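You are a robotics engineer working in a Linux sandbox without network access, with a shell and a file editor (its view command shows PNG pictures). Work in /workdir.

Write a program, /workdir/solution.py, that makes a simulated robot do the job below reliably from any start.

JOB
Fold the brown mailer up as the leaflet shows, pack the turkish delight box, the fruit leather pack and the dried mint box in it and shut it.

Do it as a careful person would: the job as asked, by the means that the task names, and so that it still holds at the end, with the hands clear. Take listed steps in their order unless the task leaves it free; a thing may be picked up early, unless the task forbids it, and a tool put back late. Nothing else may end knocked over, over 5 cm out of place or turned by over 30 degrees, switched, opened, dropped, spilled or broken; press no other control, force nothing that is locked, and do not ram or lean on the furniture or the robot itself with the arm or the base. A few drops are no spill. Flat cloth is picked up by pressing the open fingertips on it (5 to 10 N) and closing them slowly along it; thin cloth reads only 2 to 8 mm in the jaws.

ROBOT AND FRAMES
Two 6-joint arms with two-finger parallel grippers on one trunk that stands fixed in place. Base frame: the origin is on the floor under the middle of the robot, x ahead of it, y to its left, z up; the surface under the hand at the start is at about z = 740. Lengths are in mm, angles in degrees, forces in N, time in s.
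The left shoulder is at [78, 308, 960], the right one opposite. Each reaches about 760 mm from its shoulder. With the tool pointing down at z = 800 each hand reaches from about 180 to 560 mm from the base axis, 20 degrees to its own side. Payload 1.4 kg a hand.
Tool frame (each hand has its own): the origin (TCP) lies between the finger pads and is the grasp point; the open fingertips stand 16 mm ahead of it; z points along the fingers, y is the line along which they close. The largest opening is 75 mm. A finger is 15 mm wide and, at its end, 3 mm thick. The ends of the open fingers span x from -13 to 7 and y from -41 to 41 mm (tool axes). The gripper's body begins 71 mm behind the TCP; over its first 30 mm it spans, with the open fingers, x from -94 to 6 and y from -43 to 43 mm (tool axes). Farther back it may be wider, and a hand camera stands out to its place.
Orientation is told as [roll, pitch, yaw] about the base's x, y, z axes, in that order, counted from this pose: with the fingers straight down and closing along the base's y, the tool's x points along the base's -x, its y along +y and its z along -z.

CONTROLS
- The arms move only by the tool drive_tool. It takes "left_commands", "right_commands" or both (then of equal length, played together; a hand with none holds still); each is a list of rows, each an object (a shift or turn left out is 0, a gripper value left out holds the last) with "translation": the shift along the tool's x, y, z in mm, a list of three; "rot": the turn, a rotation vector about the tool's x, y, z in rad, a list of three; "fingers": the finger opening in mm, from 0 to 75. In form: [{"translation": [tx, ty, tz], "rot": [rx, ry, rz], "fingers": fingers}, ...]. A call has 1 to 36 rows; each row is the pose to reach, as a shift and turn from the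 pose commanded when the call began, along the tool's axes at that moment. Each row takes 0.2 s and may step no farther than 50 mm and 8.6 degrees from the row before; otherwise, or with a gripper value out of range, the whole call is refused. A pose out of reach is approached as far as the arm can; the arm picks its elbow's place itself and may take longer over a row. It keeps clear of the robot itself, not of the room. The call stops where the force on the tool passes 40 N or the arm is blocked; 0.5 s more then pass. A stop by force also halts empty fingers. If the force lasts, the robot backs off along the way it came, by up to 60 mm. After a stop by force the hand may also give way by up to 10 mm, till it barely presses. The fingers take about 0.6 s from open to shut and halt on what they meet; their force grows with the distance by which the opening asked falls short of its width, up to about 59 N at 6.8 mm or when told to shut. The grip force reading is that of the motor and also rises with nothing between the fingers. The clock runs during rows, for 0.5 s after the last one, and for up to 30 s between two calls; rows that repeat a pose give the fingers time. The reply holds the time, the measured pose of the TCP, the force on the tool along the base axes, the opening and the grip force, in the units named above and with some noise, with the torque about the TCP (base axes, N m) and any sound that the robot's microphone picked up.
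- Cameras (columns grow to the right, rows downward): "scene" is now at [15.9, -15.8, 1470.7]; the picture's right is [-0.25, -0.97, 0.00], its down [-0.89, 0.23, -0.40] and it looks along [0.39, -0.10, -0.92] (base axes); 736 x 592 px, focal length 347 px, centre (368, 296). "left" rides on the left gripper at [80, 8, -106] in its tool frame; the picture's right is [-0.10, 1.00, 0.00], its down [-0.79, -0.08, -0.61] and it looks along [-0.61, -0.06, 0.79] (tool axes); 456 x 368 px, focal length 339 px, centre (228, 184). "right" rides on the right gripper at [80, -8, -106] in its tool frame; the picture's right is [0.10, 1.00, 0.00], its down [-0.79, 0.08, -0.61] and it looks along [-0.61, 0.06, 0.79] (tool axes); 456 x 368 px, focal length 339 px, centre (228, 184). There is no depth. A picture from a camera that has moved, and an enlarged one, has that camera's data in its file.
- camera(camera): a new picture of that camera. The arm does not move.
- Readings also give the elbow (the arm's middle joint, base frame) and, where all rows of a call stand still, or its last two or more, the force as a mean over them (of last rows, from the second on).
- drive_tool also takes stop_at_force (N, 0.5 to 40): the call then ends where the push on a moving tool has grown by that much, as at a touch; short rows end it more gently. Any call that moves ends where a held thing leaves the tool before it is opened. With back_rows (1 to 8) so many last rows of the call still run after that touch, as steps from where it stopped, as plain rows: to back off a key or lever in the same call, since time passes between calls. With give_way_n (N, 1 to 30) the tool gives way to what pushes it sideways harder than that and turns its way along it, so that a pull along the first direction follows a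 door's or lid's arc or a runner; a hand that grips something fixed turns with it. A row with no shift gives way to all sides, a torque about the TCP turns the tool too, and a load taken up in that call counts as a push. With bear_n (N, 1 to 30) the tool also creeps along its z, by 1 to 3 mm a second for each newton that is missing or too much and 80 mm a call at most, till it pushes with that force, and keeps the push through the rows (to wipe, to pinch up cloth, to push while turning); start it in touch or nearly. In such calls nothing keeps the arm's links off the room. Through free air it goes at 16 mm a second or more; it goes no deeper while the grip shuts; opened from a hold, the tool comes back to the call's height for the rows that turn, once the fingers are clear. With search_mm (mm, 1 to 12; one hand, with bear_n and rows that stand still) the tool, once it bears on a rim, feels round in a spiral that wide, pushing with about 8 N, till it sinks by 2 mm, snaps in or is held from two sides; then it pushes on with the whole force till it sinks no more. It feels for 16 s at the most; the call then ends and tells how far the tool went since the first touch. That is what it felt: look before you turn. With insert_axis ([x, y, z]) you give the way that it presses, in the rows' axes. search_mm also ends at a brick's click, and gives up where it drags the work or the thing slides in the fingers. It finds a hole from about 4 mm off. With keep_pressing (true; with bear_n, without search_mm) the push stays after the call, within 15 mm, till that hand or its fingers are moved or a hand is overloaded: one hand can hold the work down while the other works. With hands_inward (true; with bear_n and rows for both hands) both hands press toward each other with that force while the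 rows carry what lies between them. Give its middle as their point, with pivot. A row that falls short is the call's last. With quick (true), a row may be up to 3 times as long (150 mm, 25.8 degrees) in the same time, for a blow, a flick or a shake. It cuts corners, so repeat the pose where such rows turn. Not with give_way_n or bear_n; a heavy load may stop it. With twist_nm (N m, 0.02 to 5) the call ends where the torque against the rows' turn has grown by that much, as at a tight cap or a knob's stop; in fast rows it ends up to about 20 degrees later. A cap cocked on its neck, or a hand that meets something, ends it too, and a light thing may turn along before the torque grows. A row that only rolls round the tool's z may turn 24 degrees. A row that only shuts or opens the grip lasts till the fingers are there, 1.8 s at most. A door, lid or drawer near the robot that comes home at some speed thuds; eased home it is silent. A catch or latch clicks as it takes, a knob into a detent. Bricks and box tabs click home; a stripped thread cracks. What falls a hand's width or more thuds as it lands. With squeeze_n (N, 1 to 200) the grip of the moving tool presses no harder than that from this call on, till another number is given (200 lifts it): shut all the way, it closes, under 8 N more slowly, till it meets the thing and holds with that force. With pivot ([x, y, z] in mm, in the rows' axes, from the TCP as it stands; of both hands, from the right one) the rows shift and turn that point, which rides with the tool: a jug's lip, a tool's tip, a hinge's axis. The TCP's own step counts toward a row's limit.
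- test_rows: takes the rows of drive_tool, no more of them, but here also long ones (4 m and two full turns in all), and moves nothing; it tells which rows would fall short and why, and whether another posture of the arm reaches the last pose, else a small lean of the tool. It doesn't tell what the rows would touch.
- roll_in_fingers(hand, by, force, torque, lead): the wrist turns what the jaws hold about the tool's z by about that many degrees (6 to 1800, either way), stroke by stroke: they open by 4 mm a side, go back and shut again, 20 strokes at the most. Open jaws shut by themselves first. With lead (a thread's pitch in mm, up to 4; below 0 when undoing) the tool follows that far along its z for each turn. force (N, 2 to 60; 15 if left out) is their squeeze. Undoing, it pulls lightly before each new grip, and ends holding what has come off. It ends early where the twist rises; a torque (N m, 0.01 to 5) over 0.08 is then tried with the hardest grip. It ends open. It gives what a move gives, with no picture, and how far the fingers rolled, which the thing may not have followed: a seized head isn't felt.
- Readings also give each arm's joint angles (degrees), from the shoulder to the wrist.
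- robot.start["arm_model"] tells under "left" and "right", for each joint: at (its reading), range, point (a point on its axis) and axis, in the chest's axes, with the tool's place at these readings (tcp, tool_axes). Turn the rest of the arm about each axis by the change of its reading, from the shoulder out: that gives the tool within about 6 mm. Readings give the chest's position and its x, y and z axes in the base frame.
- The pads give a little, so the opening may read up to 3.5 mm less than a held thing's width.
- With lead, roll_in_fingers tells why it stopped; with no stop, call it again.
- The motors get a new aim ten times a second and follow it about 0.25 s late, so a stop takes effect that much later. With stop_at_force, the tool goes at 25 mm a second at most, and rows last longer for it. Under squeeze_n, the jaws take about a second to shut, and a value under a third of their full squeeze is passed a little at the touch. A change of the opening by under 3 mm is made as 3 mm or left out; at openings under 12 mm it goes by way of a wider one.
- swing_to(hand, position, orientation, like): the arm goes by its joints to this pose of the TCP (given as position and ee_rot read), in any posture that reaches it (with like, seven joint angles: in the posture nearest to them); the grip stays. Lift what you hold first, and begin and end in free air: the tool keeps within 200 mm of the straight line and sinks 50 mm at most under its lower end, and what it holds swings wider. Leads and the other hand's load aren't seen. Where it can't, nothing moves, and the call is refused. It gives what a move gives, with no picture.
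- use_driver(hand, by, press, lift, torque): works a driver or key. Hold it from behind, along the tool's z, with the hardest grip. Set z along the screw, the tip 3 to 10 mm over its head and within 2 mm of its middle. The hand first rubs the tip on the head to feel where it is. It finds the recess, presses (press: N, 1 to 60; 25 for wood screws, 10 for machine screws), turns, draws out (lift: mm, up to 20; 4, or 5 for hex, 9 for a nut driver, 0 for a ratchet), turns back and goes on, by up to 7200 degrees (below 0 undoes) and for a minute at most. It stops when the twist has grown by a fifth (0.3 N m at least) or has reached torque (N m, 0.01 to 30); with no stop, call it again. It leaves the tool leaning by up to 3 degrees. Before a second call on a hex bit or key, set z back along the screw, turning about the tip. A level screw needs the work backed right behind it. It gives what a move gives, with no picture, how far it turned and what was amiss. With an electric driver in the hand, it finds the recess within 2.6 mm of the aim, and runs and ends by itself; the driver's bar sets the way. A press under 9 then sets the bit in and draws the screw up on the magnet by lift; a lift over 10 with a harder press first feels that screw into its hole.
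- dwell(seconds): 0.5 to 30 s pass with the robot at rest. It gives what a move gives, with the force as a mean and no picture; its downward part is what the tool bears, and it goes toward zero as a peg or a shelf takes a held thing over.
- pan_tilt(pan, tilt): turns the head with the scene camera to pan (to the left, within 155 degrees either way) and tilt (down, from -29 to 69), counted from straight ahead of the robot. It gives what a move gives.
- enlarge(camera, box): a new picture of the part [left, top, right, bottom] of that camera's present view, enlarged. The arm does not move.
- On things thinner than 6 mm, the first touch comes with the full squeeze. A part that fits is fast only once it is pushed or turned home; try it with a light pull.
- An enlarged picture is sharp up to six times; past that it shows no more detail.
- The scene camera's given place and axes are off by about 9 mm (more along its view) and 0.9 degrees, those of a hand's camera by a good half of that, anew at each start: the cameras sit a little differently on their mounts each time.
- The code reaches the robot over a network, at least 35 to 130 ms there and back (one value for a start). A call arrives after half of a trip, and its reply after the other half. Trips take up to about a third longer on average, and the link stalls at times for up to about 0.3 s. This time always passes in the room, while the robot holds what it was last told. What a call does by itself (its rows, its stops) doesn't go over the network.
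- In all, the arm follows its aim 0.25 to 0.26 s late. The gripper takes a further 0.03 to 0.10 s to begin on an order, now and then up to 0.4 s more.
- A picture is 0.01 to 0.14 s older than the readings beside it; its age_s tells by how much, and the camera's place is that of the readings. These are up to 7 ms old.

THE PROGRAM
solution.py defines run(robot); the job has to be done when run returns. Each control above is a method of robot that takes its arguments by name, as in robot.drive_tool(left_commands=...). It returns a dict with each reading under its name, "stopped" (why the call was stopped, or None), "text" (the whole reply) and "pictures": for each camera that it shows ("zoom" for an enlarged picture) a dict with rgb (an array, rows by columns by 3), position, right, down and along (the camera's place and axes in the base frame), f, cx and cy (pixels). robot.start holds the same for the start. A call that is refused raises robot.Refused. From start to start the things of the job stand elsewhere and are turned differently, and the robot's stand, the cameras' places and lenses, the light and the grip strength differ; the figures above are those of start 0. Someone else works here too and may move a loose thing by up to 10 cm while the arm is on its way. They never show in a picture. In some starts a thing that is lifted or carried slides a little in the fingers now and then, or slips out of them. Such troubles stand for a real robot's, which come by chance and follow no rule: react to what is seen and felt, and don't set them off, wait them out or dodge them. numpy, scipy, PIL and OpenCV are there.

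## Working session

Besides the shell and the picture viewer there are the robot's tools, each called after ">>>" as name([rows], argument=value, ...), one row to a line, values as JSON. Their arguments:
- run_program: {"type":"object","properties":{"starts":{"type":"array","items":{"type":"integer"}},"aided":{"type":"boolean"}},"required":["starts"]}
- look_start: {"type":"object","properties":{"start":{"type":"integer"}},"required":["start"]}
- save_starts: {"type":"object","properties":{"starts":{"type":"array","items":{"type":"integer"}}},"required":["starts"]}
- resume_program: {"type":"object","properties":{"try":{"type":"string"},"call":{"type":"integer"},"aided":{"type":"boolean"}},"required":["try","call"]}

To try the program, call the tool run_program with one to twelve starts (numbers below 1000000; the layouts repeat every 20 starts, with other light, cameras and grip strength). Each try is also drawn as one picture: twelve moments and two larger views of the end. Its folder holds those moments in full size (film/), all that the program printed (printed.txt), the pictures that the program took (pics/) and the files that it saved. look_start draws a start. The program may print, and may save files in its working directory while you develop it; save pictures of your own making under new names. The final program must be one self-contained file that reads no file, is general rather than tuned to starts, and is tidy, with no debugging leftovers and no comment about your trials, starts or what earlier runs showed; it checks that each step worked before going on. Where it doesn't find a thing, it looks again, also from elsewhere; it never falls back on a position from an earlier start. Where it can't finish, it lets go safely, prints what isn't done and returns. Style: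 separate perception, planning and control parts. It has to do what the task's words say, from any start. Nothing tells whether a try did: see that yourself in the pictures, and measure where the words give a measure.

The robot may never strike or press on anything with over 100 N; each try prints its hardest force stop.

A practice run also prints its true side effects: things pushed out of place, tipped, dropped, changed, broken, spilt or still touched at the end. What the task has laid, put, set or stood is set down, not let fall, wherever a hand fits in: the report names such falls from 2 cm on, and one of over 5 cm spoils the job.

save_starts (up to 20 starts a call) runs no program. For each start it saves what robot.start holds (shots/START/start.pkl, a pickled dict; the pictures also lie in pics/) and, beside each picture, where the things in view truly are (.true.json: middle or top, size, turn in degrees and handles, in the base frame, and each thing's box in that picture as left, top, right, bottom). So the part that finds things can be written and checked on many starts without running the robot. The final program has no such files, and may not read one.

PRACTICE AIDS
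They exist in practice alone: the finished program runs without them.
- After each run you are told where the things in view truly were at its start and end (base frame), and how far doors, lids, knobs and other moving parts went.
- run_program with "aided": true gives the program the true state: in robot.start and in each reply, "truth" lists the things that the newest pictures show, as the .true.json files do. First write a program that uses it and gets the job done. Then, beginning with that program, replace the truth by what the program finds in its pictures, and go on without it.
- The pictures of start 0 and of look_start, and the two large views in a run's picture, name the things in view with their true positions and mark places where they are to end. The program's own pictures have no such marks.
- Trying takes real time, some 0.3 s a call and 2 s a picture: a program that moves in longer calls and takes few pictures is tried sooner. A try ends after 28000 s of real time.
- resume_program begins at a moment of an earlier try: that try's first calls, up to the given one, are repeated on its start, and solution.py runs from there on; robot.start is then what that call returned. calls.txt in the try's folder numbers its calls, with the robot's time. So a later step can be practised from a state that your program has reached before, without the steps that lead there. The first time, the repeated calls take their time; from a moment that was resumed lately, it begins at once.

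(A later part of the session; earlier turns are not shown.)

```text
truly, parts that move: brown mailer front wall turns from 90 (shut) to 0 (open) degrees: 0 at the start, 0 to 149.3 on the way, 89.3 at the end; brown mailer right front ear turns from 90 (shut) to 0 (open) degrees: -0 at the start, -30.5 to 138 on the way, 89.5 at the end; brown mailer left front ear turns from 90 (shut) to 0 (open) degrees: -0 at the start, -30.5 to 138 on the way, 89.5 at the end; brown mailer right outer wall turns from 90 (shut) to 0 (open) degrees: -0 at the start, -4.1 to 90.5 on the way, 89.7 at the end; brown mailer left inner wall turns from 90 (shut) to 0 (open) degrees: 0 at the start, 0 to 123.7 on the way, 100.2 at the end; brown mailer left outer wall turns from 90 (shut) to 0 (open) degrees: -0 at the start, -5.2 to 90.5 on the way, 89.7 at the end; brown mailer back wall turns from 90 (shut) to 0 (open) degrees: -0 at the start, -11.3 to 91.2 on the way, 90.9 at the end; brown mailer right wall top turns from 90 (shut) to 0 (open) degrees: 0 at the start, -0.1 to 80.5 on the way, 79.5 at the end
Could not pack the turkish delight box: the turkish delight box has slipped out of the fingers.
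REACHED 19 t=1374

start 131: the program ran to its end; ended at 1476 s after 616 calls; force stops 0; side effects: none; picture: runs/129_start131/film.png
truly, at the start (base frame, mm): brown mailer middle [384.0, -187.0, 741.0], turned -77.0 degrees; turkish delight box middle [514.0, 52.0, 751.0], turned 96.0 degrees; brown mailer inside top [387.0, -186.0, 743.0], turned -77.0 degrees; fruit leather pack middle [399.0, 99.0, 749.0], turned 0.0 degrees; dried mint box middle [499.0, 158.0, 749.0], turned -159.0 degrees; brown mailer front wall middle [297.0, -207.0, 741.0], turned to 0.0 degrees (shut 90.0, open 0.0); brown mailer left front ear middle [272.0, -95.0, 741.0], turned to -0.0 degrees (shut 90.0, open 0.0); brown mailer left outer wall middle [355.0, -64.0, 741.0], turned to -0.0 degrees (shut 90.0, open 0.0); brown mailer right front ear middle [324.0, -319.0, 741.0], turned to -0.0 degrees (shut 90.0, open 0.0); brown mailer left wall top middle [347.0, -29.0, 741.0], turned to 0.0 degrees (shut 90.0, open 0.0); brown mailer back wall middle [470.0, -167.0, 741.0], turned to -0.0 degrees (shut 90.0, open 0.0); brown mailer right outer wall middle [412.0, -310.0, 741.0], turned to -0.0 degrees (shut 90.0, open 0.0); brown mailer left inner wall middle [339.0, 5.0, 741.0], turned to 0.0 degrees (shut 90.0, open 0.0); brown mailer left back ear middle [443.0, -55.0, 741.0], turned to 0.0 degrees (shut 90.0, open 0.0); brown mailer right wall top middle [420.0, -345.0, 741.0], turned to 0.0 degrees (shut 90.0, open 0.0); brown mailer right back ear middle [495.0, -279.0, 741.0], turned to 0.0 degrees (shut 90.0, open 0.0)
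truly, at the end (base frame, mm): brown mailer middle [373.0, -12.0, 741.0], turned -92.0 degrees; dried mint box middle [384.0, -10.0, 792.0], turned -91.0 degrees; brown mailer left wall top middle [377.0, 78.0, 807.0], turned to 84.0 degrees (shut 90.0, open 0.0); brown mailer right wall top middle [370.0, -102.0, 807.0], turned to 79.9 degrees (shut 90.0, open 0.0); brown mailer left outer wall middle [377.0, 81.0, 774.0], turned to 89.6 degrees (shut 90.0, open 0.0); brown mailer right outer wall middle [370.0, -106.0, 774.0], turned to 89.7 degrees (shut 90.0, open 0.0); brown mailer left inner wall middle [377.0, 74.0, 775.0], turned to 95.3 degrees (shut 90.0, open 0.0); brown mailer right inner wall middle [370.0, -98.0, 776.0], turned to 99.4 degrees (shut 90.0, open 0.0); brown mailer left lid wing middle [378.0, 66.0, 780.0], turned to 99.3 degrees (shut 90.0, open 0.0); brown mailer right lid wing middle [372.0, -90.0, 780.0], turned to 99.1 degrees (shut 90.0, open 0.0); brown mailer lid middle [374.0, -12.0, 804.0], turned to 91.5 degrees (shut 90.0, open 0.0); brown mailer front wall middle [317.0, -10.0, 774.0], turned to 89.3 degrees (shut 90.0, open 0.0); brown mailer tuck flap middle [320.0, -10.0, 773.0], turned to 88.1 degrees (shut 90.0, open 0.0); brown mailer back wall middle [429.0, -14.0, 774.0], turned to 90.9 degrees (shut 90.0, open 0.0)
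truly, parts that move: brown mailer front wall turns from 90 (shut) to 0 (open) degrees: 0 at the start, 0 to 144.3 on the way, 89.3 at the end; brown mailer left front ear turns from 90 (shut) to 0 (open) degrees: -0 at the start, -17.4 to 137.5 on the way, 89.5 at the end; brown mailer left outer wall turns from 90 (shut) to 0 (open) degrees: -0 at the start, -4.9 to 90.5 on the way, 89.6 at the end; brown mailer right front ear turns from 90 (shut) to 0 (open) degrees: -0 at the start, -17.4 to 138.5 on the way, 89.5 at the end; brown mailer left wall top turns from 90 (shut) to 0 (open) degrees: 0 at the start, -0.2 to 85.1 on the way, 84 at the end; brown mailer back wall turns from 90 (shut) to 0 (open) degrees: -0 at the start, -4.2 to 91.2 on the way, 90.9 at the end; brown mailer right outer wall turns from 90 (shut) to 0 (open) degrees: -0 at the start, -0 to 90.4 on the way, 89.7 at the end; brown mailer left inner wall turns from 90 (shut) to 0 (open) degrees: 0 at the start, 0 to 122.9 on the way, 95.3 at the end
REACHED 19 t=1476

start 138: the program ran to its end; ended at 1736 s after 691 calls; force stops 1, the hardest at 40 N; side effects: none; picture: runs/129_start138/film.png
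truly, at the start (base frame, mm): brown mailer middle [293.0, -236.0, 741.0], turned -103.0 degrees; turkish delight box middle [424.0, 222.0, 751.0], turned 138.0 degrees; brown mailer inside top [297.0, -237.0, 743.0], turned -103.0 degrees; fruit leather pack middle [486.0, 44.0, 749.0], turned -116.0 degrees; dried mint box middle [384.0, 103.0, 749.0], turned 38.0 degrees; brown mailer back wall middle [380.0, -256.0, 741.0], turned to -0.0 degrees (shut 90.0, open 0.0); brown mailer left back ear middle [405.0, -144.0, 741.0], turned to 0.0 degrees (shut 90.0, open 0.0); brown mailer lid middle [465.0, -276.0, 741.0], turned to -0.0 degrees (shut 90.0, open 0.0); brown mailer left outer wall middle [322.0, -113.0, 741.0], turned to -0.0 degrees (shut 90.0, open 0.0); brown mailer right back ear middle [352.0, -368.0, 741.0], turned to 0.0 degrees (shut 90.0, open 0.0); brown mailer left lid wing middle [489.0, -173.0, 741.0], turned to 0.0 degrees (shut 90.0, open 0.0); brown mailer front wall middle [207.0, -215.0, 741.0], turned to 0.0 degrees (shut 90.0, open 0.0); brown mailer left wall top middle [330.0, -78.0, 741.0], turned to 0.0 degrees (shut 90.0, open 0.0); brown mailer right outer wall middle [264.0, -358.0, 741.0], turned to -0.0 degrees (shut 90.0, open 0.0); brown mailer right lid wing middle [441.0, -380.0, 741.0], turned to 0.0 degrees (shut 90.0, open 0.0); brown mailer left front ear middle [234.0, -104.0, 741.0], turned to -0.0 degrees (shut 90.0, open 0.0)
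truly, at the end (base frame, mm): brown mailer middle [364.0, 4.0, 741.0], turned -91.0 degrees; turkish delight box middle [373.0, 11.0, 754.0], turned -90.0 degrees; brown mailer inside top [368.0, 4.0, 743.0], turned -91.0 degrees; fruit leather pack middle [373.0, 7.0, 774.0], turned 90.0 degrees; dried mint box middle [372.0, 12.0, 792.0], turned 90.0 degrees; brown mailer right lid wing middle [399.0, -88.0, 862.0], turned to 66.3 degrees (shut 90.0, open 0.0); brown mailer left lid wing middle [400.0, 82.0, 862.0], turned to 99.3 degrees (shut 90.0, open 0.0); brown mailer right wall top middle [363.0, -86.0, 807.0], turned to 85.3 degrees (shut 90.0, open 0.0); brown mailer left wall top middle [366.0, 94.0, 807.0], turned to 88.4 degrees (shut 90.0, open 0.0); brown mailer tuck flap middle [424.0, 3.0, 945.0], turned to 1.1 degrees (shut 90.0, open 0.0); brown mailer right outer wall middle [363.0, -89.0, 774.0], turned to 89.6 degrees (shut 90.0, open 0.0); brown mailer right inner wall middle [363.0, -82.0, 775.0], turned to 94.0 degrees (shut 90.0, open 0.0); brown mailer left outer wall middle [366.0, 98.0, 774.0], turned to 89.6 degrees (shut 90.0, open 0.0); brown mailer left inner wall middle [366.0, 91.0, 775.0], turned to 91.0 degrees (shut 90.0, open 0.0)
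truly, parts that move: brown mailer back wall turns from 90 (shut) to 0 (open) degrees: -0 at the start, -8.3 to 90.9 on the way, 89.8 at the end; brown mailer left back ear turns from 90 (shut) to 0 (open) degrees: 0 at the start, 0 to 122.3 on the way, 89.5 at the end; brown mailer lid turns from 90 (shut) to 0 (open) degrees: -0 at the start, -2.6 to 4 on the way, -1.3 at the end; brown mailer left outer wall turns from 90 (shut) to 0 (open) degrees: -0 at the start, -4.6 to 90.5 on the way, 89.6 at the end; brown mailer right back ear turns from 90 (shut) to 0 (open) degrees: 0 at the start, 0 to 124.2 on the way, 89.5 at the end; brown mailer left lid wing turns from 90 (shut) to 0 (open) degrees: 0 at the start, -1.4 to 172 on the way, 99.3 at the end; brown mailer front wall turns from 90 (shut) to 0 (open) degrees: 0 at the start, 0 to 145.6 on the way, 89 at the end; brown mailer left wall top turns from 90 (shut) to 0 (open) degrees: 0 at the start, -13.4 to 89.7 on the way, 88.4 at the end
Could not crease the left side: stopped in row 3 (right hand): the force on the tool passed its limit at 40 N (the readings are from after the stop); the commanded pose is now the measured one.
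Could not fold the right wing: [421. -49. 862.] is out of reach of the right hand.
Could not fold the right wing: [422. -49. 863.] is out of reach of the right hand.
Could not fold the right wing: [421. -49. 863.] is out of reach of the right hand.
Could not fold the right wing: [419. -58. 863.] is out of reach of the right hand.

start 130: the program ran to its end; ended at 1592 s after 621 calls; force stops 0; side effects: none; picture: runs/129_start130/film.png
truly, at the start (base frame, mm): brown mailer middle [295.0, -115.0, 741.0], turned -144.0 degrees; turkish delight box middle [684.0, 36.0, 751.0], turned -93.0 degrees; brown mailer inside top [297.0, -118.0, 743.0], turned -144.0 degrees; fruit leather pack middle [555.0, 239.0, 749.0], turned -101.0 degrees; dried mint box middle [571.0, -32.0, 749.0], turned 142.0 degrees; brown mailer left front ear middle [335.0, 24.0, 741.0], turned to -0.0 degrees (shut 90.0, open 0.0); brown mailer back wall middle [348.0, -186.0, 741.0], turned to -0.0 degrees (shut 90.0, open 0.0); brown mailer front wall middle [242.0, -43.0, 741.0], turned to 0.0 degrees (shut 90.0, open 0.0); brown mailer left wall top middle [425.0, -18.0, 741.0], turned to 0.0 degrees (shut 90.0, open 0.0); brown mailer left outer wall middle [396.0, -40.0, 741.0], turned to -0.0 degrees (shut 90.0, open 0.0); brown mailer left inner wall middle [453.0, 3.0, 741.0], turned to 0.0 degrees (shut 90.0, open 0.0); brown mailer right back ear middle [254.0, -253.0, 741.0], turned to 0.0 degrees (shut 90.0, open 0.0); brown mailer right outer wall middle [194.0, -189.0, 741.0], turned to -0.0 degrees (shut 90.0, open 0.0); brown mailer lid middle [400.0, -256.0, 741.0], turned to -0.0 degrees (shut 90.0, open 0.0); brown mailer left back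 ear middle [439.0, -117.0, 741.0], turned to 0.0 degrees (shut 90.0, open 0.0); brown mailer right lid wing middle [315.0, -320.0, 741.0], turned to 0.0 degrees (shut 90.0, open 0.0)
truly, at the end (base frame, mm): brown mailer middle [380.0, -8.0, 741.0], turned -93.0 degrees; dried mint box middle [385.0, -6.0, 792.0], turned 86.0 degrees; brown mailer left wall top middle [384.0, 82.0, 807.0], turned to 80.9 degrees (shut 90.0, open 0.0); brown mailer right wall top middle [375.0, -98.0, 807.0], turned to 78.7 degrees (shut 90.0, open 0.0); brown mailer left outer wall middle [385.0, 86.0, 774.0], turned to 89.6 degrees (shut 90.0, open 0.0); brown mailer right outer wall middle [375.0, -101.0, 774.0], turned to 89.7 degrees (shut 90.0, open 0.0); brown mailer left inner wall middle [384.0, 78.0, 776.0], turned to 98.4 degrees (shut 90.0, open 0.0); brown mailer right inner wall middle [376.0, -94.0, 776.0], turned to 100.5 degrees (shut 90.0, open 0.0); brown mailer left lid wing middle [385.0, 70.0, 781.0], turned to 99.5 degrees (shut 90.0, open 0.0); brown mailer right lid wing middle [377.0, -86.0, 780.0], turned to 99.5 degrees (shut 90.0, open 0.0); brown mailer lid middle [380.0, -8.0, 804.0], turned to 91.3 degrees (shut 90.0, open 0.0); brown mailer front wall middle [323.0, -5.0, 774.0], turned to 89.3 degrees (shut 90.0, open 0.0); brown mailer tuck flap middle [326.0, -5.0, 773.0], turned to 88.3 degrees (shut 90.0, open 0.0); brown mailer back wall middle [436.0, -11.0, 774.0], turned to 91.1 degrees (shut 90.0, open 0.0); mailer leaflet middle [552.0, -472.0, 873.0], turned -143.0 degrees
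truly, parts that move: brown mailer left front ear turns from 90 (shut) to 0 (open) degrees: -0 at the start, -20.9 to 138.2 on the way, 89.5 at the end; brown mailer back wall turns from 90 (shut) to 0 (open) degrees: -0 at the start, -10.1 to 91.2 on the way, 91.1 at the end; brown mailer front wall turns from 90 (shut) to 0 (open) degrees: 0 at the start, 0 to 145.7 on the way, 89.3 at the end; brown mailer left wall top turns from 90 (shut) to 0 (open) degrees: 0 at the start, 0 to 82.3 on the way, 80.9 at the end; brown mailer left outer wall turns from 90 (shut) to 0 (open) degrees: -0 at the start, -4.4 to 90.5 on the way, 89.6 at the end; brown mailer left inner wall turns from 90 (shut) to 0 (open) degrees: 0 at the start, 0 to 122.6 on the way, 98.4 at the end; brown mailer right back ear turns from 90 (shut) to 0 (open) degrees: 0 at the start, 0 to 123.1 on the way, 89.5 at the end; brown mailer right outer wall turns from 90 (shut) to 0 (open) degrees: -0 at the start, -3.4 to 90.5 on the way, 89.7 at the end
REACHED 19 t=1592

start 134: the program ran to its end; ended at 1463 s after 585 calls; force stops 1, the hardest at 40 N; side effects: none; picture: runs/129_start134/film.png
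truly, at the start (base frame, mm): brown mailer middle [281.0, -52.0, 741.0], turned -116.0 degrees; turkish delight box middle [480.0, 289.0, 751.0], turned 172.0 degrees; brown mailer inside top [284.0, -54.0, 743.0], turned -116.0 degrees; fruit leather pack middle [480.0, 106.0, 749.0], turned -180.0 degrees; dried mint box middle [213.0, 181.0, 749.0], turned -116.0 degrees; brown mailer back wall middle [361.0, -91.0, 741.0], turned to -0.0 degrees (shut 90.0, open 0.0); brown mailer right back ear middle [309.0, -194.0, 741.0], turned to 0.0 degrees (shut 90.0, open 0.0); brown mailer left inner wall middle [367.0, 125.0, 741.0], turned to 0.0 degrees (shut 90.0, open 0.0); brown mailer right outer wall middle [226.0, -165.0, 741.0], turned to -0.0 degrees (shut 90.0, open 0.0); brown mailer lid middle [439.0, -129.0, 741.0], turned to -0.0 degrees (shut 90.0, open 0.0); brown mailer left wall top middle [352.0, 93.0, 741.0], turned to 0.0 degrees (shut 90.0, open 0.0); brown mailer right lid wing middle [393.0, -225.0, 741.0], turned to 0.0 degrees (shut 90.0, open 0.0); brown mailer right wall top middle [210.0, -197.0, 741.0], turned to 0.0 degrees (shut 90.0, open 0.0); brown mailer left front ear middle [253.0, 90.0, 741.0], turned to -0.0 degrees (shut 90.0, open 0.0); brown mailer left back ear middle [410.0, 13.0, 741.0], turned to 0.0 degrees (shut 90.0, open 0.0); brown mailer left outer wall middle [336.0, 61.0, 741.0], turned to -0.0 degrees (shut 90.0, open 0.0)
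truly, at the end (base frame, mm): brown mailer middle [371.0, 3.0, 741.0], turned -90.0 degrees; turkish delight box middle [400.0, 18.0, 754.0], turned 90.0 degrees; brown mailer inside top [375.0, 3.0, 743.0], turned -90.0 degrees; fruit leather pack middle [402.0, 22.0, 774.0], turned 90.0 degrees; dried mint box middle [340.0, 12.0, 752.0], turned -89.0 degrees; brown mailer right lid wing middle [438.0, -103.0, 861.0], turned to -1.2 degrees (shut 90.0, open 0.0); brown mailer left lid wing middle [436.0, 110.0, 861.0], turned to -1.3 degrees (shut 90.0, open 0.0); brown mailer right wall top middle [372.0, -87.0, 807.0], turned to 83.3 degrees (shut 90.0, open 0.0); brown mailer left wall top middle [371.0, 93.0, 807.0], turned to 78.3 degrees (shut 90.0, open 0.0); brown mailer tuck flap middle [449.0, 4.0, 944.0], turned to -0.0 degrees (shut 90.0, open 0.0); brown mailer right outer wall middle [372.0, -91.0, 774.0], turned to 89.6 degrees (shut 90.0, open 0.0); brown mailer right inner wall middle [372.0, -83.0, 775.0], turned to 96.0 degrees (shut 90.0, open 0.0); brown mailer left outer wall middle [370.0, 96.0, 774.0], turned to 89.7 degrees (shut 90.0, open 0.0); brown mailer left inner wall middle [371.0, 89.0, 776.0], turned to 101.0 degrees (shut 90.0, open 0.0)
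truly, parts that move: brown mailer back wall turns from 90 (shut) to 0 (open) degrees: -0 at the start, -5.5 to 91 on the way, 89.5 at the end; brown mailer right back ear turns from 90 (shut) to 0 (open) degrees: 0 at the start, 0 to 118.9 on the way, 89.5 at the end; brown mailer left inner wall turns from 90 (shut) to 0 (open) degrees: 0 at the start, 0 to 124 on the way, 101 at the end; brown mailer right outer wall turns from 90 (shut) to 0 (open) degrees: -0 at the start, -0 to 90.4 on the way, 89.6 at the end; brown mailer lid turns from 90 (shut) to 0 (open) degrees: -0 at the start, -9.1 to 2.3 on the way, -8 at the end; brown mailer left wall top turns from 90 (shut) to 0 (open) degrees: 0 at the start, -0.1 to 80.1 on the way, 78.3 at the end; brown mailer right lid wing turns from 90 (shut) to 0 (open) degrees: 0 at the start, -1.3 to 1 on the way, -1.2 at the end; brown mailer right wall top turns from 90 (shut) to 0 (open) degrees: 0 at the start, -0.1 to 84.8 on the way, 83.3 at the end
Could not pack the dried mint box: the dried mint box has slipped out of the fingers.
Could not pack the dried mint box: stopped in row 7 (left hand): the force on the tool passed its limit at 40 N (the readings are from after the stop); the commanded pose is now the measured one.
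Could not pack the dried mint box: the dried mint box is not seen in the box.
Could not pack the dried mint box: the dried mint box is not in view.

start 137: the program ran to its end; ended at 1413 s after 587 calls; force stops 0; side effects: none; picture: runs/129_start137/film.png
truly, at the start (base frame, mm): brown mailer middle [463.0, -186.0, 741.0], turned -88.0 degrees; turkish delight box middle [621.0, 185.0, 751.0], turned 163.0 degrees; brown mailer inside top [467.0, -186.0, 743.0], turned -88.0 degrees; fruit leather pack middle [557.0, 38.0, 749.0], turned -66.0 degrees; dried mint box middle [380.0, 206.0, 749.0], turned 178.0 degrees; brown mailer left inner wall middle [455.0, 11.0, 741.0], turned to 0.0 degrees (shut 90.0, open 0.0); brown mailer left front ear middle [371.0, -75.0, 741.0], turned to -0.0 degrees (shut 90.0, open 0.0); brown mailer left wall top middle [457.0, -25.0, 741.0], turned to 0.0 degrees (shut 90.0, open 0.0); brown mailer left outer wall middle [458.0, -60.0, 741.0], turned to -0.0 degrees (shut 90.0, open 0.0); brown mailer front wall middle [375.0, -190.0, 741.0], turned to 0.0 degrees (shut 90.0, open 0.0); brown mailer left back ear middle [546.0, -68.0, 741.0], turned to 0.0 degrees (shut 90.0, open 0.0); brown mailer right front ear middle [380.0, -305.0, 741.0], turned to -0.0 degrees (shut 90.0, open 0.0); brown mailer right outer wall middle [468.0, -312.0, 741.0], turned to -0.0 degrees (shut 90.0, open 0.0); brown mailer back wall middle [552.0, -183.0, 741.0], turned to -0.0 degrees (shut 90.0, open 0.0); brown mailer left lid wing middle [636.0, -73.0, 741.0], turned to 0.0 degrees (shut 90.0, open 0.0); brown mailer right wall top middle [470.0, -348.0, 741.0], turned to 0.0 degrees (shut 90.0, open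 0.0)
truly, at the end (base frame, mm): brown mailer middle [371.0, -8.0, 741.0], turned -91.0 degrees; dried mint box middle [382.0, -4.0, 792.0], turned -90.0 degrees; brown mailer left wall top middle [373.0, 82.0, 807.0], turned to 81.3 degrees (shut 90.0, open 0.0); brown mailer right wall top middle [370.0, -99.0, 807.0], turned to 85.9 degrees (shut 90.0, open 0.0); brown mailer left outer wall middle [373.0, 85.0, 774.0], turned to 89.6 degrees (shut 90.0, open 0.0); brown mailer left inner wall middle [373.0, 78.0, 776.0], turned to 98.0 degrees (shut 90.0, open 0.0); brown mailer right outer wall middle [370.0, -102.0, 774.0], turned to 89.6 degrees (shut 90.0, open 0.0); brown mailer left lid wing middle [374.0, 70.0, 780.0], turned to 99.3 degrees (shut 90.0, open 0.0); brown mailer right inner wall middle [370.0, -95.0, 775.0], turned to 93.5 degrees (shut 90.0, open 0.0); brown mailer right lid wing middle [371.0, -86.0, 780.0], turned to 99.3 degrees (shut 90.0, open 0.0); brown mailer lid middle [372.0, -8.0, 804.0], turned to 91.3 degrees (shut 90.0, open 0.0); brown mailer front wall middle [315.0, -8.0, 774.0], turned to 89.2 degrees (shut 90.0, open 0.0); brown mailer tuck flap middle [318.0, -8.0, 773.0], turned to 88.3 degrees (shut 90.0, open 0.0); brown mailer back wall middle [427.0, -9.0, 774.0], turned to 91.1 degrees (shut 90.0, open 0.0)
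truly, parts that move: brown mailer left inner wall turns from 90 (shut) to 0 (open) degrees: 0 at the start, 0 to 124.2 on the way, 98 at the end; brown mailer left front ear turns from 90 (shut) to 0 (open) degrees: -0 at the start, -16.9 to 138 on the way, 89.5 at the end; brown mailer left wall top turns from 90 (shut) to 0 (open) degrees: 0 at the start, -0.1 to 82.7 on the way, 81.3 at the end; brown mailer left outer wall turns from 90 (shut) to 0 (open) degrees: -0 at the start, -5.8 to 90.5 on the way, 89.6 at the end; brown mailer front wall turns from 90 (shut) to 0 (open) degrees: 0 at the start, 0 to 144.2 on the way, 89.2 at the end; brown mailer left back ear turns from 90 (shut) to 0 (open) degrees: 0 at the start, 0 to 121.8 on the way, 89.5 at the end; brown mailer right front ear turns from 90 (shut) to 0 (open) degrees: -0 at the start, -16.9 to 138 on the way, 89.5 at the end; brown mailer right outer wall turns from 90 (shut) to 0 (open) degrees: -0 at the start, -3 to 90.4 on the way, 89.6 at the end
REACHED 19 t=1413

start 143: the program ran to its end; ended at 1190 s after 416 calls; force stops 0; side effects: none; picture: runs/129_start143/film.png
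truly, at the start (base frame, mm): brown mailer middle [266.0, -143.0, 741.0], turned -72.0 degrees; turkish delight box middle [329.0, 318.0, 751.0], turned -157.0 degrees; brown mailer inside top [270.0, -142.0, 743.0], turned -72.0 degrees; fruit leather pack middle [278.0, 196.0, 749.0], turned 72.0 degrees; dried mint box middle [401.0, 159.0, 749.0], turned 147.0 degrees; brown mailer left outer wall middle [228.0, -23.0, 741.0], turned to -0.0 degrees (shut 90.0, open 0.0); brown mailer left back ear middle [314.0, -7.0, 741.0], turned to 0.0 degrees (shut 90.0, open 0.0); brown mailer left wall top middle [217.0, 11.0, 741.0], turned to 0.0 degrees (shut 90.0, open 0.0); brown mailer back wall middle [351.0, -116.0, 741.0], turned to -0.0 degrees (shut 90.0, open 0.0); brown mailer left inner wall middle [206.0, 44.0, 741.0], turned to 0.0 degrees (shut 90.0, open 0.0); brown mailer front wall middle [182.0, -171.0, 741.0], turned to 0.0 degrees (shut 90.0, open 0.0); brown mailer left lid wing middle [402.0, 12.0, 741.0], turned to 0.0 degrees (shut 90.0, open 0.0); brown mailer lid middle [434.0, -89.0, 741.0], turned to -0.0 degrees (shut 90.0, open 0.0); brown mailer right back ear middle [385.0, -226.0, 741.0], turned to 0.0 degrees (shut 90.0, open 0.0); brown mailer right outer wall middle [305.0, -263.0, 741.0], turned to -0.0 degrees (shut 90.0, open 0.0); brown mailer right front ear middle [218.0, -280.0, 741.0], turned to -0.0 degrees (shut 90.0, open 0.0)
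truly, at the end (base frame, mm): brown mailer middle [571.0, 150.0, 769.0], turned -60.0 degrees; turkish delight box middle [406.0, 487.0, 751.0], turned 119.0 degrees; brown mailer inside top [575.0, 152.0, 768.0], turned -60.0 degrees; fruit leather pack middle [496.0, 413.0, 749.0], turned 89.0 degrees; dried mint box middle [315.0, 471.0, 749.0], turned 119.0 degrees; brown mailer left inner wall middle [472.0, 320.0, 770.0], turned to 0.3 degrees (shut 90.0, open 0.0); brown mailer left front ear middle [512.0, 224.0, 814.0], turned to 81.1 degrees (shut 90.0, open 0.0); brown mailer left wall top middle [489.0, 290.0, 769.0], turned to 0.4 degrees (shut 90.0, open 0.0); brown mailer left outer wall middle [507.0, 259.0, 769.0], turned to 0.0 degrees (shut 90.0, open 0.0); brown mailer front wall middle [540.0, 132.0, 825.0], turned to 86.6 degrees (shut 90.0, open 0.0)
truly, parts that move: brown mailer left outer wall turns from 90 (shut) to 0 (open) degrees: -0 at the start, -2.6 to 2.3 on the way, 0 at the end; brown mailer left back ear turns from 90 (shut) to 0 (open) degrees: 0 at the start, 0 to 123.1 on the way, 71.1 at the end; brown mailer left wall top turns from 90 (shut) to 0 (open) degrees: 0 at the start, 0 to 0.4 on the way, 0.4 at the end; brown mailer back wall turns from 90 (shut) to 0 (open) degrees: -0 at the start, -4.1 to 68.5 on the way, 28.8 at the end; brown mailer left inner wall turns from 90 (shut) to 0 (open) degrees: 0 at the start, 0 to 0.3 on the way, 0.3 at the end; brown mailer front wall turns from 90 (shut) to 0 (open) degrees: 0 at the start, 0 to 146 on the way, 86.6 at the end; brown mailer left lid wing turns from 90 (shut) to 0 (open) degrees: 0 at the start, 0 to 1.4 on the way, 1.3 at the end; brown mailer lid turns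 from 90 (shut) to 0 (open) degrees: -0 at the start, -0.9 to 0.9 on the way, -0.3 at the end
Could not lock the right side: right hand out of reach, approached as far as the arm can: row 1 (row 1: the arm would meet the other arm; short by 24.0 mm and 2.0 degrees).
Could not lock the right side: the mailer is not seen clearly.
Could not lock the right side: the mailer is not seen clearly.
Could not lock the right side: the mailer is not seen clearly.
```

```bash
cd /workdir; for s in 121 134; do echo "== $s"; sed -n '/^15 /,$p' runs/129_start$s/log.txt | cut -c1-210; done; echo == 138; sed -n '/^17 /,$p' runs/129_start138/log.txt | cut -c1-200 | head -14; echo == 143; sed -n '/^10 /,$p' runs/129_start143/log.txt | cut -c1-200 | head -30; grep -c . runs/129*/log.txt >/dev/null; grep -h "STOP\|SHORT" runs/129_start1{20,21,22,25,26,27,31,38,30,34,37}/log.txt | cut -c1-130
```

```text
== 121
15 pack the dried mint box t=1075
  [458] pack:1641 [365.4  -2.8 -90.4] t0 lid=0? tuck=1? lwt=81 liw=98 err [0.4 0.1 0.5] lid+0 tuck+0
  [470] pack:1648 [365.4  -2.8 -90.4] t0 lid=0? tuck=1? lwt=81 liw=98 err [0.4 0.1 0.5] lid+0 tuck+0
   STOP 471 pack:1650 stopped in row 9 (left hand): the held thing left the tool; the commanded pose is now the measured one
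Could not pack the dried mint box: the dried mint box has slipped out of the fingers.
  [485] pack:1641 [365.4  -2.8 -90.4] t0 lid=0? tuck=1 lwt=81 err [ 0.3 -0.   0.6] lid+0 tuck+1
  [509] pack:1648 [271.9 -79.2 -72.4] t0 lid=-8 tuck=1 lwt=81 liw=99 err [ 0.8 -0.4 -0.4] lid+1 tuck+1
   STOP 510 pack:1650 stopped in row 6 (left hand): the held thing left the tool; the commanded pose is now the measured one
Could not pack the dried mint box: the dried mint box has slipped out of the fingers.
Could not pack the dried mint box: the mailer is not seen clearly.
Could not pack the dried mint box: the mailer is not seen clearly.
== 134
15 pack the dried mint box t=1203
  [474] pack:1641 [371.3   1.  -87.1] t0 lid=-1? tuck=2? lwt=78 liw=101 err [ 0.1  1.7 -0.3] lid+0 tuck+0
  [484] pack:1648 [371.3   1.  -87.1] t0 lid=-1? tuck=2? lwt=78 liw=101 err [ 0.1  1.7 -0.3] lid+0 tuck+0
   STOP 485 pack:1650 stopped in row 5 (left hand): the held thing left the tool; the commanded pose is now the measured one
Could not pack the dried mint box: the dried mint box has slipped out of the fingers.
  [499] pack:1641 [371.3   1.  -87.1] t0 lid=-1? tuck=-0 lwt=78 liw=101 err [ 0.1  1.7 -0.3] lid+0 tuck+2
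   STOP 518 grip:1558<take:1550 stopped in row 7 (left hand): the force on the tool passed its limit at 40 N (the readings are from after the 
Could not pack the dried mint box: stopped in row 7 (left hand): the force on the tool passed its limit at 40 N (the readings are from after the stop); the commanded pose is now the measured one.
  [527] pack:1641 [315.2 -46.9 -84.1] t0 lid=-8 tuck=-0 lwt=78 err [1.1 2.2 0.3] lid-0 tuck+2
  [531] pinch:1438<hold:1464 [315.2 -46.9 -84.1] t0 lid=-8 tuck=2? lwt=78 liw=101 err [1.1 2.2 0.3] lid+0 tuck+0
  [535] hold:1466<pack:1642 [316.2 -46.9 -83.1] t0 lid=-8 tuck=2? lwt=78 liw=101 err [ 0.4  2.1 -0.2] lid+0 tuck+0
  [539] hold:1470<pack:1642 [379.3  -5.  -89.1] t0 lid=-8 tuck=3? liw=101 err [ 1.   1.5 -0.7] lid+0 tuck+0
  [542] unhold:1485<pack:1643 [379.3  -5.  -89.1] t0 F=91 lid=-8 tuck=-0 lwt=78 err [ 0.9  1.5 -0.7] lid+0 tuck+3 F-1
  [552] pack:1648 [379.3  -5.  -89.1] t0 lid=-8? tuck=3? lwt=78 liw=101 err [ 0.8  1.5 -0.7] lid+0 tuck+0
Could not pack the dried mint box: the dried mint box is not seen in the box.
  [568] pack:1641 [379.3  -5.  -90.1] t0 lid=-8? tuck=-0 lwt=78 liw=101 err [0.8 1.5 0.3] lid+0 tuck+3
Could not pack the dried mint box: the dried mint box is not in view.
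== 138
17 fold the right wing t=1414
  [576] unhold:1485<hold:1463 [377.3  -7.8 -94.3] t0 F=89? lid=1? tuck=2? err [1.1 1.1 0.6] lid+0 tuck+0 F+0
  [580] pinch:1438<hold:1464 [377.3  -7.8 -94.3] t0 lid=-1 tuck=2? err [1.1 0.9 0.5] lid+1 tuck+0
  [584] hold:1466<fold_wing:1926 [377.3  -7.8 -94.3] t0 lid=-1 tuck=2? err [1.5 0.8 0.2] lid+1 tuck+0
  [588] hold:1470<fold_wing:1926 [380.4   4.1 -90.3] t0 lid=-1 tuck=1? err [1.2 0.9 0.3] lid+1 tuck+0
  [592] fold_wing:1928 [380.4   4.1 -90.3] t0 lid=-1 tuck=2? rlw=3? err [1.2 0.7 0.3] lid+1 tuck+0 rlw+0
  [602] fold_wing:1936 [380.4   3.1 -90.3] t0 lid=4? tuck=1 rlw=69 err [1.1 1.4 0.3] lid-1 tuck-1 rlw+2
Could not fold the right wing: [421. -49. 862.] is out of reach of the right hand.
  [617]  [380.4   4.1 -90.3] t0 lid=1? tuck=1 rlw=69 err [1.4 0.7 0. ] lid+0 tuck+1 rlw-1
  [619] pinch:1438<hold:1464 [380.4   4.1 -90.3] t0 lid=-0 tuck=1 err [1.2 0.2 0.2] lid+1 tuck+0
  [623] hold:1466<fold_wing:1926 [379.4   4.2 -90.3] t0 lid=-0 tuck=1? err [1.  0.5 0.3] lid+1 tuck+0
  [627] fold_wing:1928 [379.4   4.2 -90.3] t0 lid=-0 tuck=1? rlw=68? err [0.9 0.4 0.3] lid+1 tuck+0 rlw+0
Could not fold the right wing: [422. -49. 863.] is out of reach of the right hand.
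  [641]  [379.4   4.2 -90.3] t0 lid=0? tuck=1 rlw=69 err [0.8 0.5 0.2] lid+0 tuck+1 rlw-1
== 143
10 lock the right side t=735
  [293] unhold:1485<raise_back_wall:1834 [322.5 -43.6 -92.6] t0 F=86 err [1.9 1.8 0.2] F-1
  [295] pin:1489<raise_back_wall:1835 [322.5 -43.6 -92.6] t0 err [2.  1.6 0.2] 
  [302] tow:1506<raise_back_wall:1841 [348.8 -13.9 -89.6] t0 err [1.6 0.1 0.2] 
  [304] tow:1506<raise_back_wall:1841 [359.9  -5.  -90.6] t0 err [1.5 1.1 0.2] 
   SHORT 313 unpin:1496<raise_back_wall:1851 right  row 2 (row 2: the arm would meet the other arm; short by 14.0 mm and 2.0 degrees)
   SHORT 315 unpin:1496<raise_back_wall:1851 right  row 1 (row 1: the arm would meet the other arm; short by 29.0 mm and 5.0 degrees)
   SHORT 317 unpin:1496<raise_back_wall:1851 right  row 1 (row 1: the arm would meet the other arm; short by 24.0 mm and 2.0 degrees)
   SHORT 319 unpin:1496<raise_back_wall:1851 right  row 1 (row 1: the arm would meet the other arm; short by 23.0 mm and 2.0 degrees)
   SHORT 321 unpin:1496<raise_back_wall:1851 right  row 1 (row 1: the arm would meet the other arm; short by 23.0 mm and 2.0 degrees)
   SHORT 323 unpin:1496<raise_back_wall:1851 right  row 1 (row 1: the arm would meet the other arm; short by 24.0 mm and 2.0 degrees)
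Could not lock the right side: right hand out of reach, approached as far as the arm can: row 1 (row 1: the arm would meet the other arm; short by 24.0 mm and 2.0 degrees).
  [335]  [374.9  -1.2 -90.6] t29 B=-3? row=48 riw=24 BAD [6.8 0.7 0.2] row+5 riw+6 B+0
Could not lock the right side: the mailer is not seen clearly.
  [358]  [373.9  -2.1 -90.6] t28 B=-3? row=47 riw=24 BAD [ 6.4  1.7 -0.2] row+8 riw+4 B+0
  [373] pin:1489<raise_back_wall:1835 [425.3  30.4 -80.6] t0 F=92 B=28 lbe=71 err [0.1 3.6 0.1] 
  [379] pin:1489<raise_back_wall:1835 [493.2 121.7 -82.6] t0 F=92 B=29 lbe=71 err [0.5 3.1 0.8] 
Could not lock the right side: the mailer is not seen clearly.
Could not lock the right side: the mailer is not seen clearly.
   STOP 310 press_home:1859<roll_side:1879 stopped in row 7 (right hand): the held thing left the tool; the commanded pose is now 
   STOP 362 press_home:1859<roll_side:1879 stopped in row 3 (left hand): the held thing left the tool; the commanded pose is now t
   STOP 369 press_home:1859<roll_side:1879 stopped in row 2 (left hand): the held thing left the tool; the commanded pose is now t
   STOP 374 press_home:1859<roll_side:1879 stopped in row 5 (left hand): the held thing left the tool; the commanded pose is now t
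   STOP 79 holding:1594<__enter__:141 stopped in row 3 (left hand): the held thing left the tool; the commanded pose is now the me
   STOP 333 press_home:1859<roll_side:1879 stopped in row 3 (right hand): the held thing left the tool; the commanded pose is now 
   STOP 339 press_home:1862<roll_side:1879 stopped in row 7 (right hand): the held thing left the tool; the commanded pose is now 
   STOP 392 press_home:1864<roll_side:1879 stopped in row 1 (left hand): the held thing left the tool; the commanded pose is now t
   STOP 471 pack:1650 stopped in row 9 (left hand): the held thing left the tool; the commanded pose is now the measured one
   STOP 510 pack:1650 stopped in row 6 (left hand): the held thing left the tool; the commanded pose is now the measured one
   STOP 309 press_home:1862<roll_side:1879 stopped in row 2 (right hand): the held thing left the tool; the commanded pose is now 
   STOP 339 scoop_in_air:1519<crease_side:1811 stopped in row 3 (right hand): the force on the tool passed its limit at 40 N (the 
   STOP 383 press_home:1859<roll_side:1879 stopped in row 2 (left hand): the held thing left the tool; the commanded pose is now t
   STOP 388 press_home:1859<roll_side:1879 stopped in row 2 (left hand): the held thing left the tool; the commanded pose is now t
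   STOP 394 press_home:1862<roll_side:1879 stopped in row 1 (left hand): the held thing left the tool; the commanded pose is now t
   STOP 136 lever_front_wall:1717<fold_front_wall:1765 stopped in row 2 (right hand): the force on the tool passed its limit at 40
   STOP 167 lever_front_wall:1717<fold_front_wall:1764 stopped in row 2 (right hand): the force on the tool passed its limit at 40
   STOP 363 press_home:1859<roll_side:1879 stopped in row 3 (left hand): the held thing left the tool; the commanded pose is now t
   STOP 370 press_home:1864<roll_side:1879 stopped in row 4 (left hand): the held thing left the tool; the commanded pose is now t
   STOP 176 lever_front_wall:1717<fold_front_wall:1764 stopped in row 2 (right hand): the force on the tool passed its limit at 40
   STOP 348 press_home:1859<roll_side:1879 stopped in row 4 (right hand): the held thing left the tool; the commanded pose is now 
   STOP 398 press_home:1859<roll_side:1879 stopped in row 5 (left hand): the held thing left the tool; the commanded pose is now t
   STOP 402 press_home:1862<roll_side:1879 stopped in row 7 (left hand): the held thing left the tool; the commanded pose is now t
   STOP 276 press_home:1862<roll_side:1879 stopped in row 7 (right hand): the held thing left the tool; the commanded pose is now 
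   STOP 326 press_home:1862<roll_side:1879 stopped in row 7 (left hand): the held thing left the tool; the commanded pose is now t
   STOP 353 holding:1594<__enter__:141 stopped in row 3 (left hand): the held thing left the tool; the commanded pose is now the m
   SHORT 302 unpin:1496<raise_back_wall:1851 right  row 2 (row 2: the arm would meet the other arm; short by 7.0 mm and 1.0 degree
   SHORT 304 unpin:1496<raise_back_wall:1851 right  row 1 (row 1: the arm would meet the other arm; short by 24.0 mm and 4.0 degre
   SHORT 306 unpin:1496<raise_back_wall:1851 right  row 2 (row 2: the arm would meet the other arm; short by 23.0 mm and 3.0 degre
   STOP 318 press_home:1859<roll_side:1879 stopped in row 7 (right hand): the held thing left the tool; the commanded pose is now 
   STOP 376 press_home:1859<roll_side:1879 stopped in row 3 (left hand): the held thing left the tool; the commanded pose is now t
   STOP 393 roll_side:1874<lock_side:1904 stopped in row 13 (left hand): the held thing left the tool; the commanded pose is now t
   STOP 402 press_home:1862<roll_side:1879 stopped in row 7 (left hand): the held thing left the tool; the commanded pose is now t
   STOP 323 press_home:1859<roll_side:1879 stopped in row 5 (right hand): the held thing left the tool; the commanded pose is now 
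   STOP 352 scoop_in_air:1519<crease_side:1811 stopped in row 3 (right hand): the force on the tool passed its limit at 40 N (the 
   STOP 400 press_home:1859<roll_side:1879 stopped in row 3 (left hand): the held thing left the tool; the commanded pose is now t
   STOP 405 press_home:1859<roll_side:1879 stopped in row 3 (left hand): the held thing left the tool; the commanded pose is now t
   STOP 412 press_home:1859<roll_side:1879 stopped in row 2 (left hand): the held thing left the tool; the commanded pose is now t
   STOP 423 roll_side:1874<lock_side:1904 stopped in row 13 (left hand): the held thing left the tool; the commanded pose is now t
   STOP 436 roll_side:1874<lock_side:1904 stopped in row 15 (left hand): the held thing left the tool; the commanded pose is now t
   STOP 442 press_home:1859<roll_side:1879 stopped in row 3 (left hand): the held thing left the tool; the commanded pose is now t
   STOP 447 press_home:1859<roll_side:1879 stopped in row 5 (left hand): the held thing left the tool; the commanded pose is now t
   SHORT 342 unpin:1496<raise_back_wall:1851 right  row 2 (row 2: the arm would meet the other arm; short by 9.0 mm and 1.0 degree
   STOP 356 press_home:1859<roll_side:1879 stopped in row 4 (right hand): the held thing left the tool; the commanded pose is now 
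   STOP 409 press_home:1862<roll_side:1879 stopped in row 6 (left hand): the held thing left the tool; the commanded pose is now t
   STOP 354 press_home:1859<roll_side:1879 stopped in row 3 (right hand): the held thing left the tool; the commanded pose is now 
   STOP 408 press_home:1859<roll_side:1879 stopped in row 5 (left hand): the held thing left the tool; the commanded pose is now t
   STOP 485 pack:1650 stopped in row 5 (left hand): the held thing left the tool; the commanded pose is now the measured one
   STOP 518 grip:1558<take:1550 stopped in row 7 (left hand): the force on the tool passed its limit at 40 N (the readings are fro
   STOP 312 press_home:1859<roll_side:1879 stopped in row 3 (right hand): the held thing left the tool; the commanded pose is now 
   STOP 366 press_home:1859<roll_side:1879 stopped in row 7 (left hand): the held thing left the tool; the commanded pose is now t
   STOP 371 press_home:1859<roll_side:1879 stopped in row 4 (left hand): the held thing left the tool; the commanded pose is now t
   STOP 375 press_home:1862<roll_side:1879 stopped in row 7 (left hand): the held thing left the tool; the commanded pose is now t
```

```bash
cd /workdir; ls; wc -l src/*; cat mk.sh; ls runs | tail -15
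```

```text
__pycache__
dev
mk.sh
pics
runs
shots
solution.py
src
start0
tmp
z.sh
    91 src/a_geometry.py
   106 src/b_mailer.py
   243 src/c_control.py
   519 src/d_perception.py
   350 src/e_planning.py
   707 src/f_job.py
  2016 total
#!/bin/bash
# mk.sh                                   : the final program
# mk.sh first last trust retry [try[:first[:last]] ...] : with the development overlay; resumes from those tries' states
cd /workdir; cat src/*.py > solution.py
if [ -n "$1" ]; then
 cat dev/overlay.py >> solution.py; echo "FIRST, LAST, TRUST, RETRY, AWAY = $1, $2, '$3', $4, ${AWAY:-0}" >> solution.py
 echo "STATES = {}" >> solution.py
 for a in "${@:5}"; do IFS=: read t f l <<< "$a"; f=${f:-$1}; l=${l:-$2}
  s=$(ls runs/$t/state${f}_*.txt | head -1); n=${s##*_}; n=${n%.txt}
  tm=$(python3 -c "
import re,sys
for x in open('runs/$t/calls.txt'):
    m=re.findall(r'[\d.]+',x)
    if m and m[0]=='$n': print([y for y in m[1:] if '.' in y][0].rstrip('.')); break")
  echo "STATES[$tm] = $f, $l, b'$(cat $s)'" >> solution.py; echo "resume runs/$t call $n (t=$tm)"; done
 [ -f dev/patch.py ] && cat dev/patch.py >> solution.py
fi
python3 -m py_compile solution.py
126_start115
127_start119
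128_start114
129_start120
129_start121
129_start122
129_start125
129_start126
129_start127
129_start130
129_start131
129_start134
129_start137
129_start138
129_start143
```

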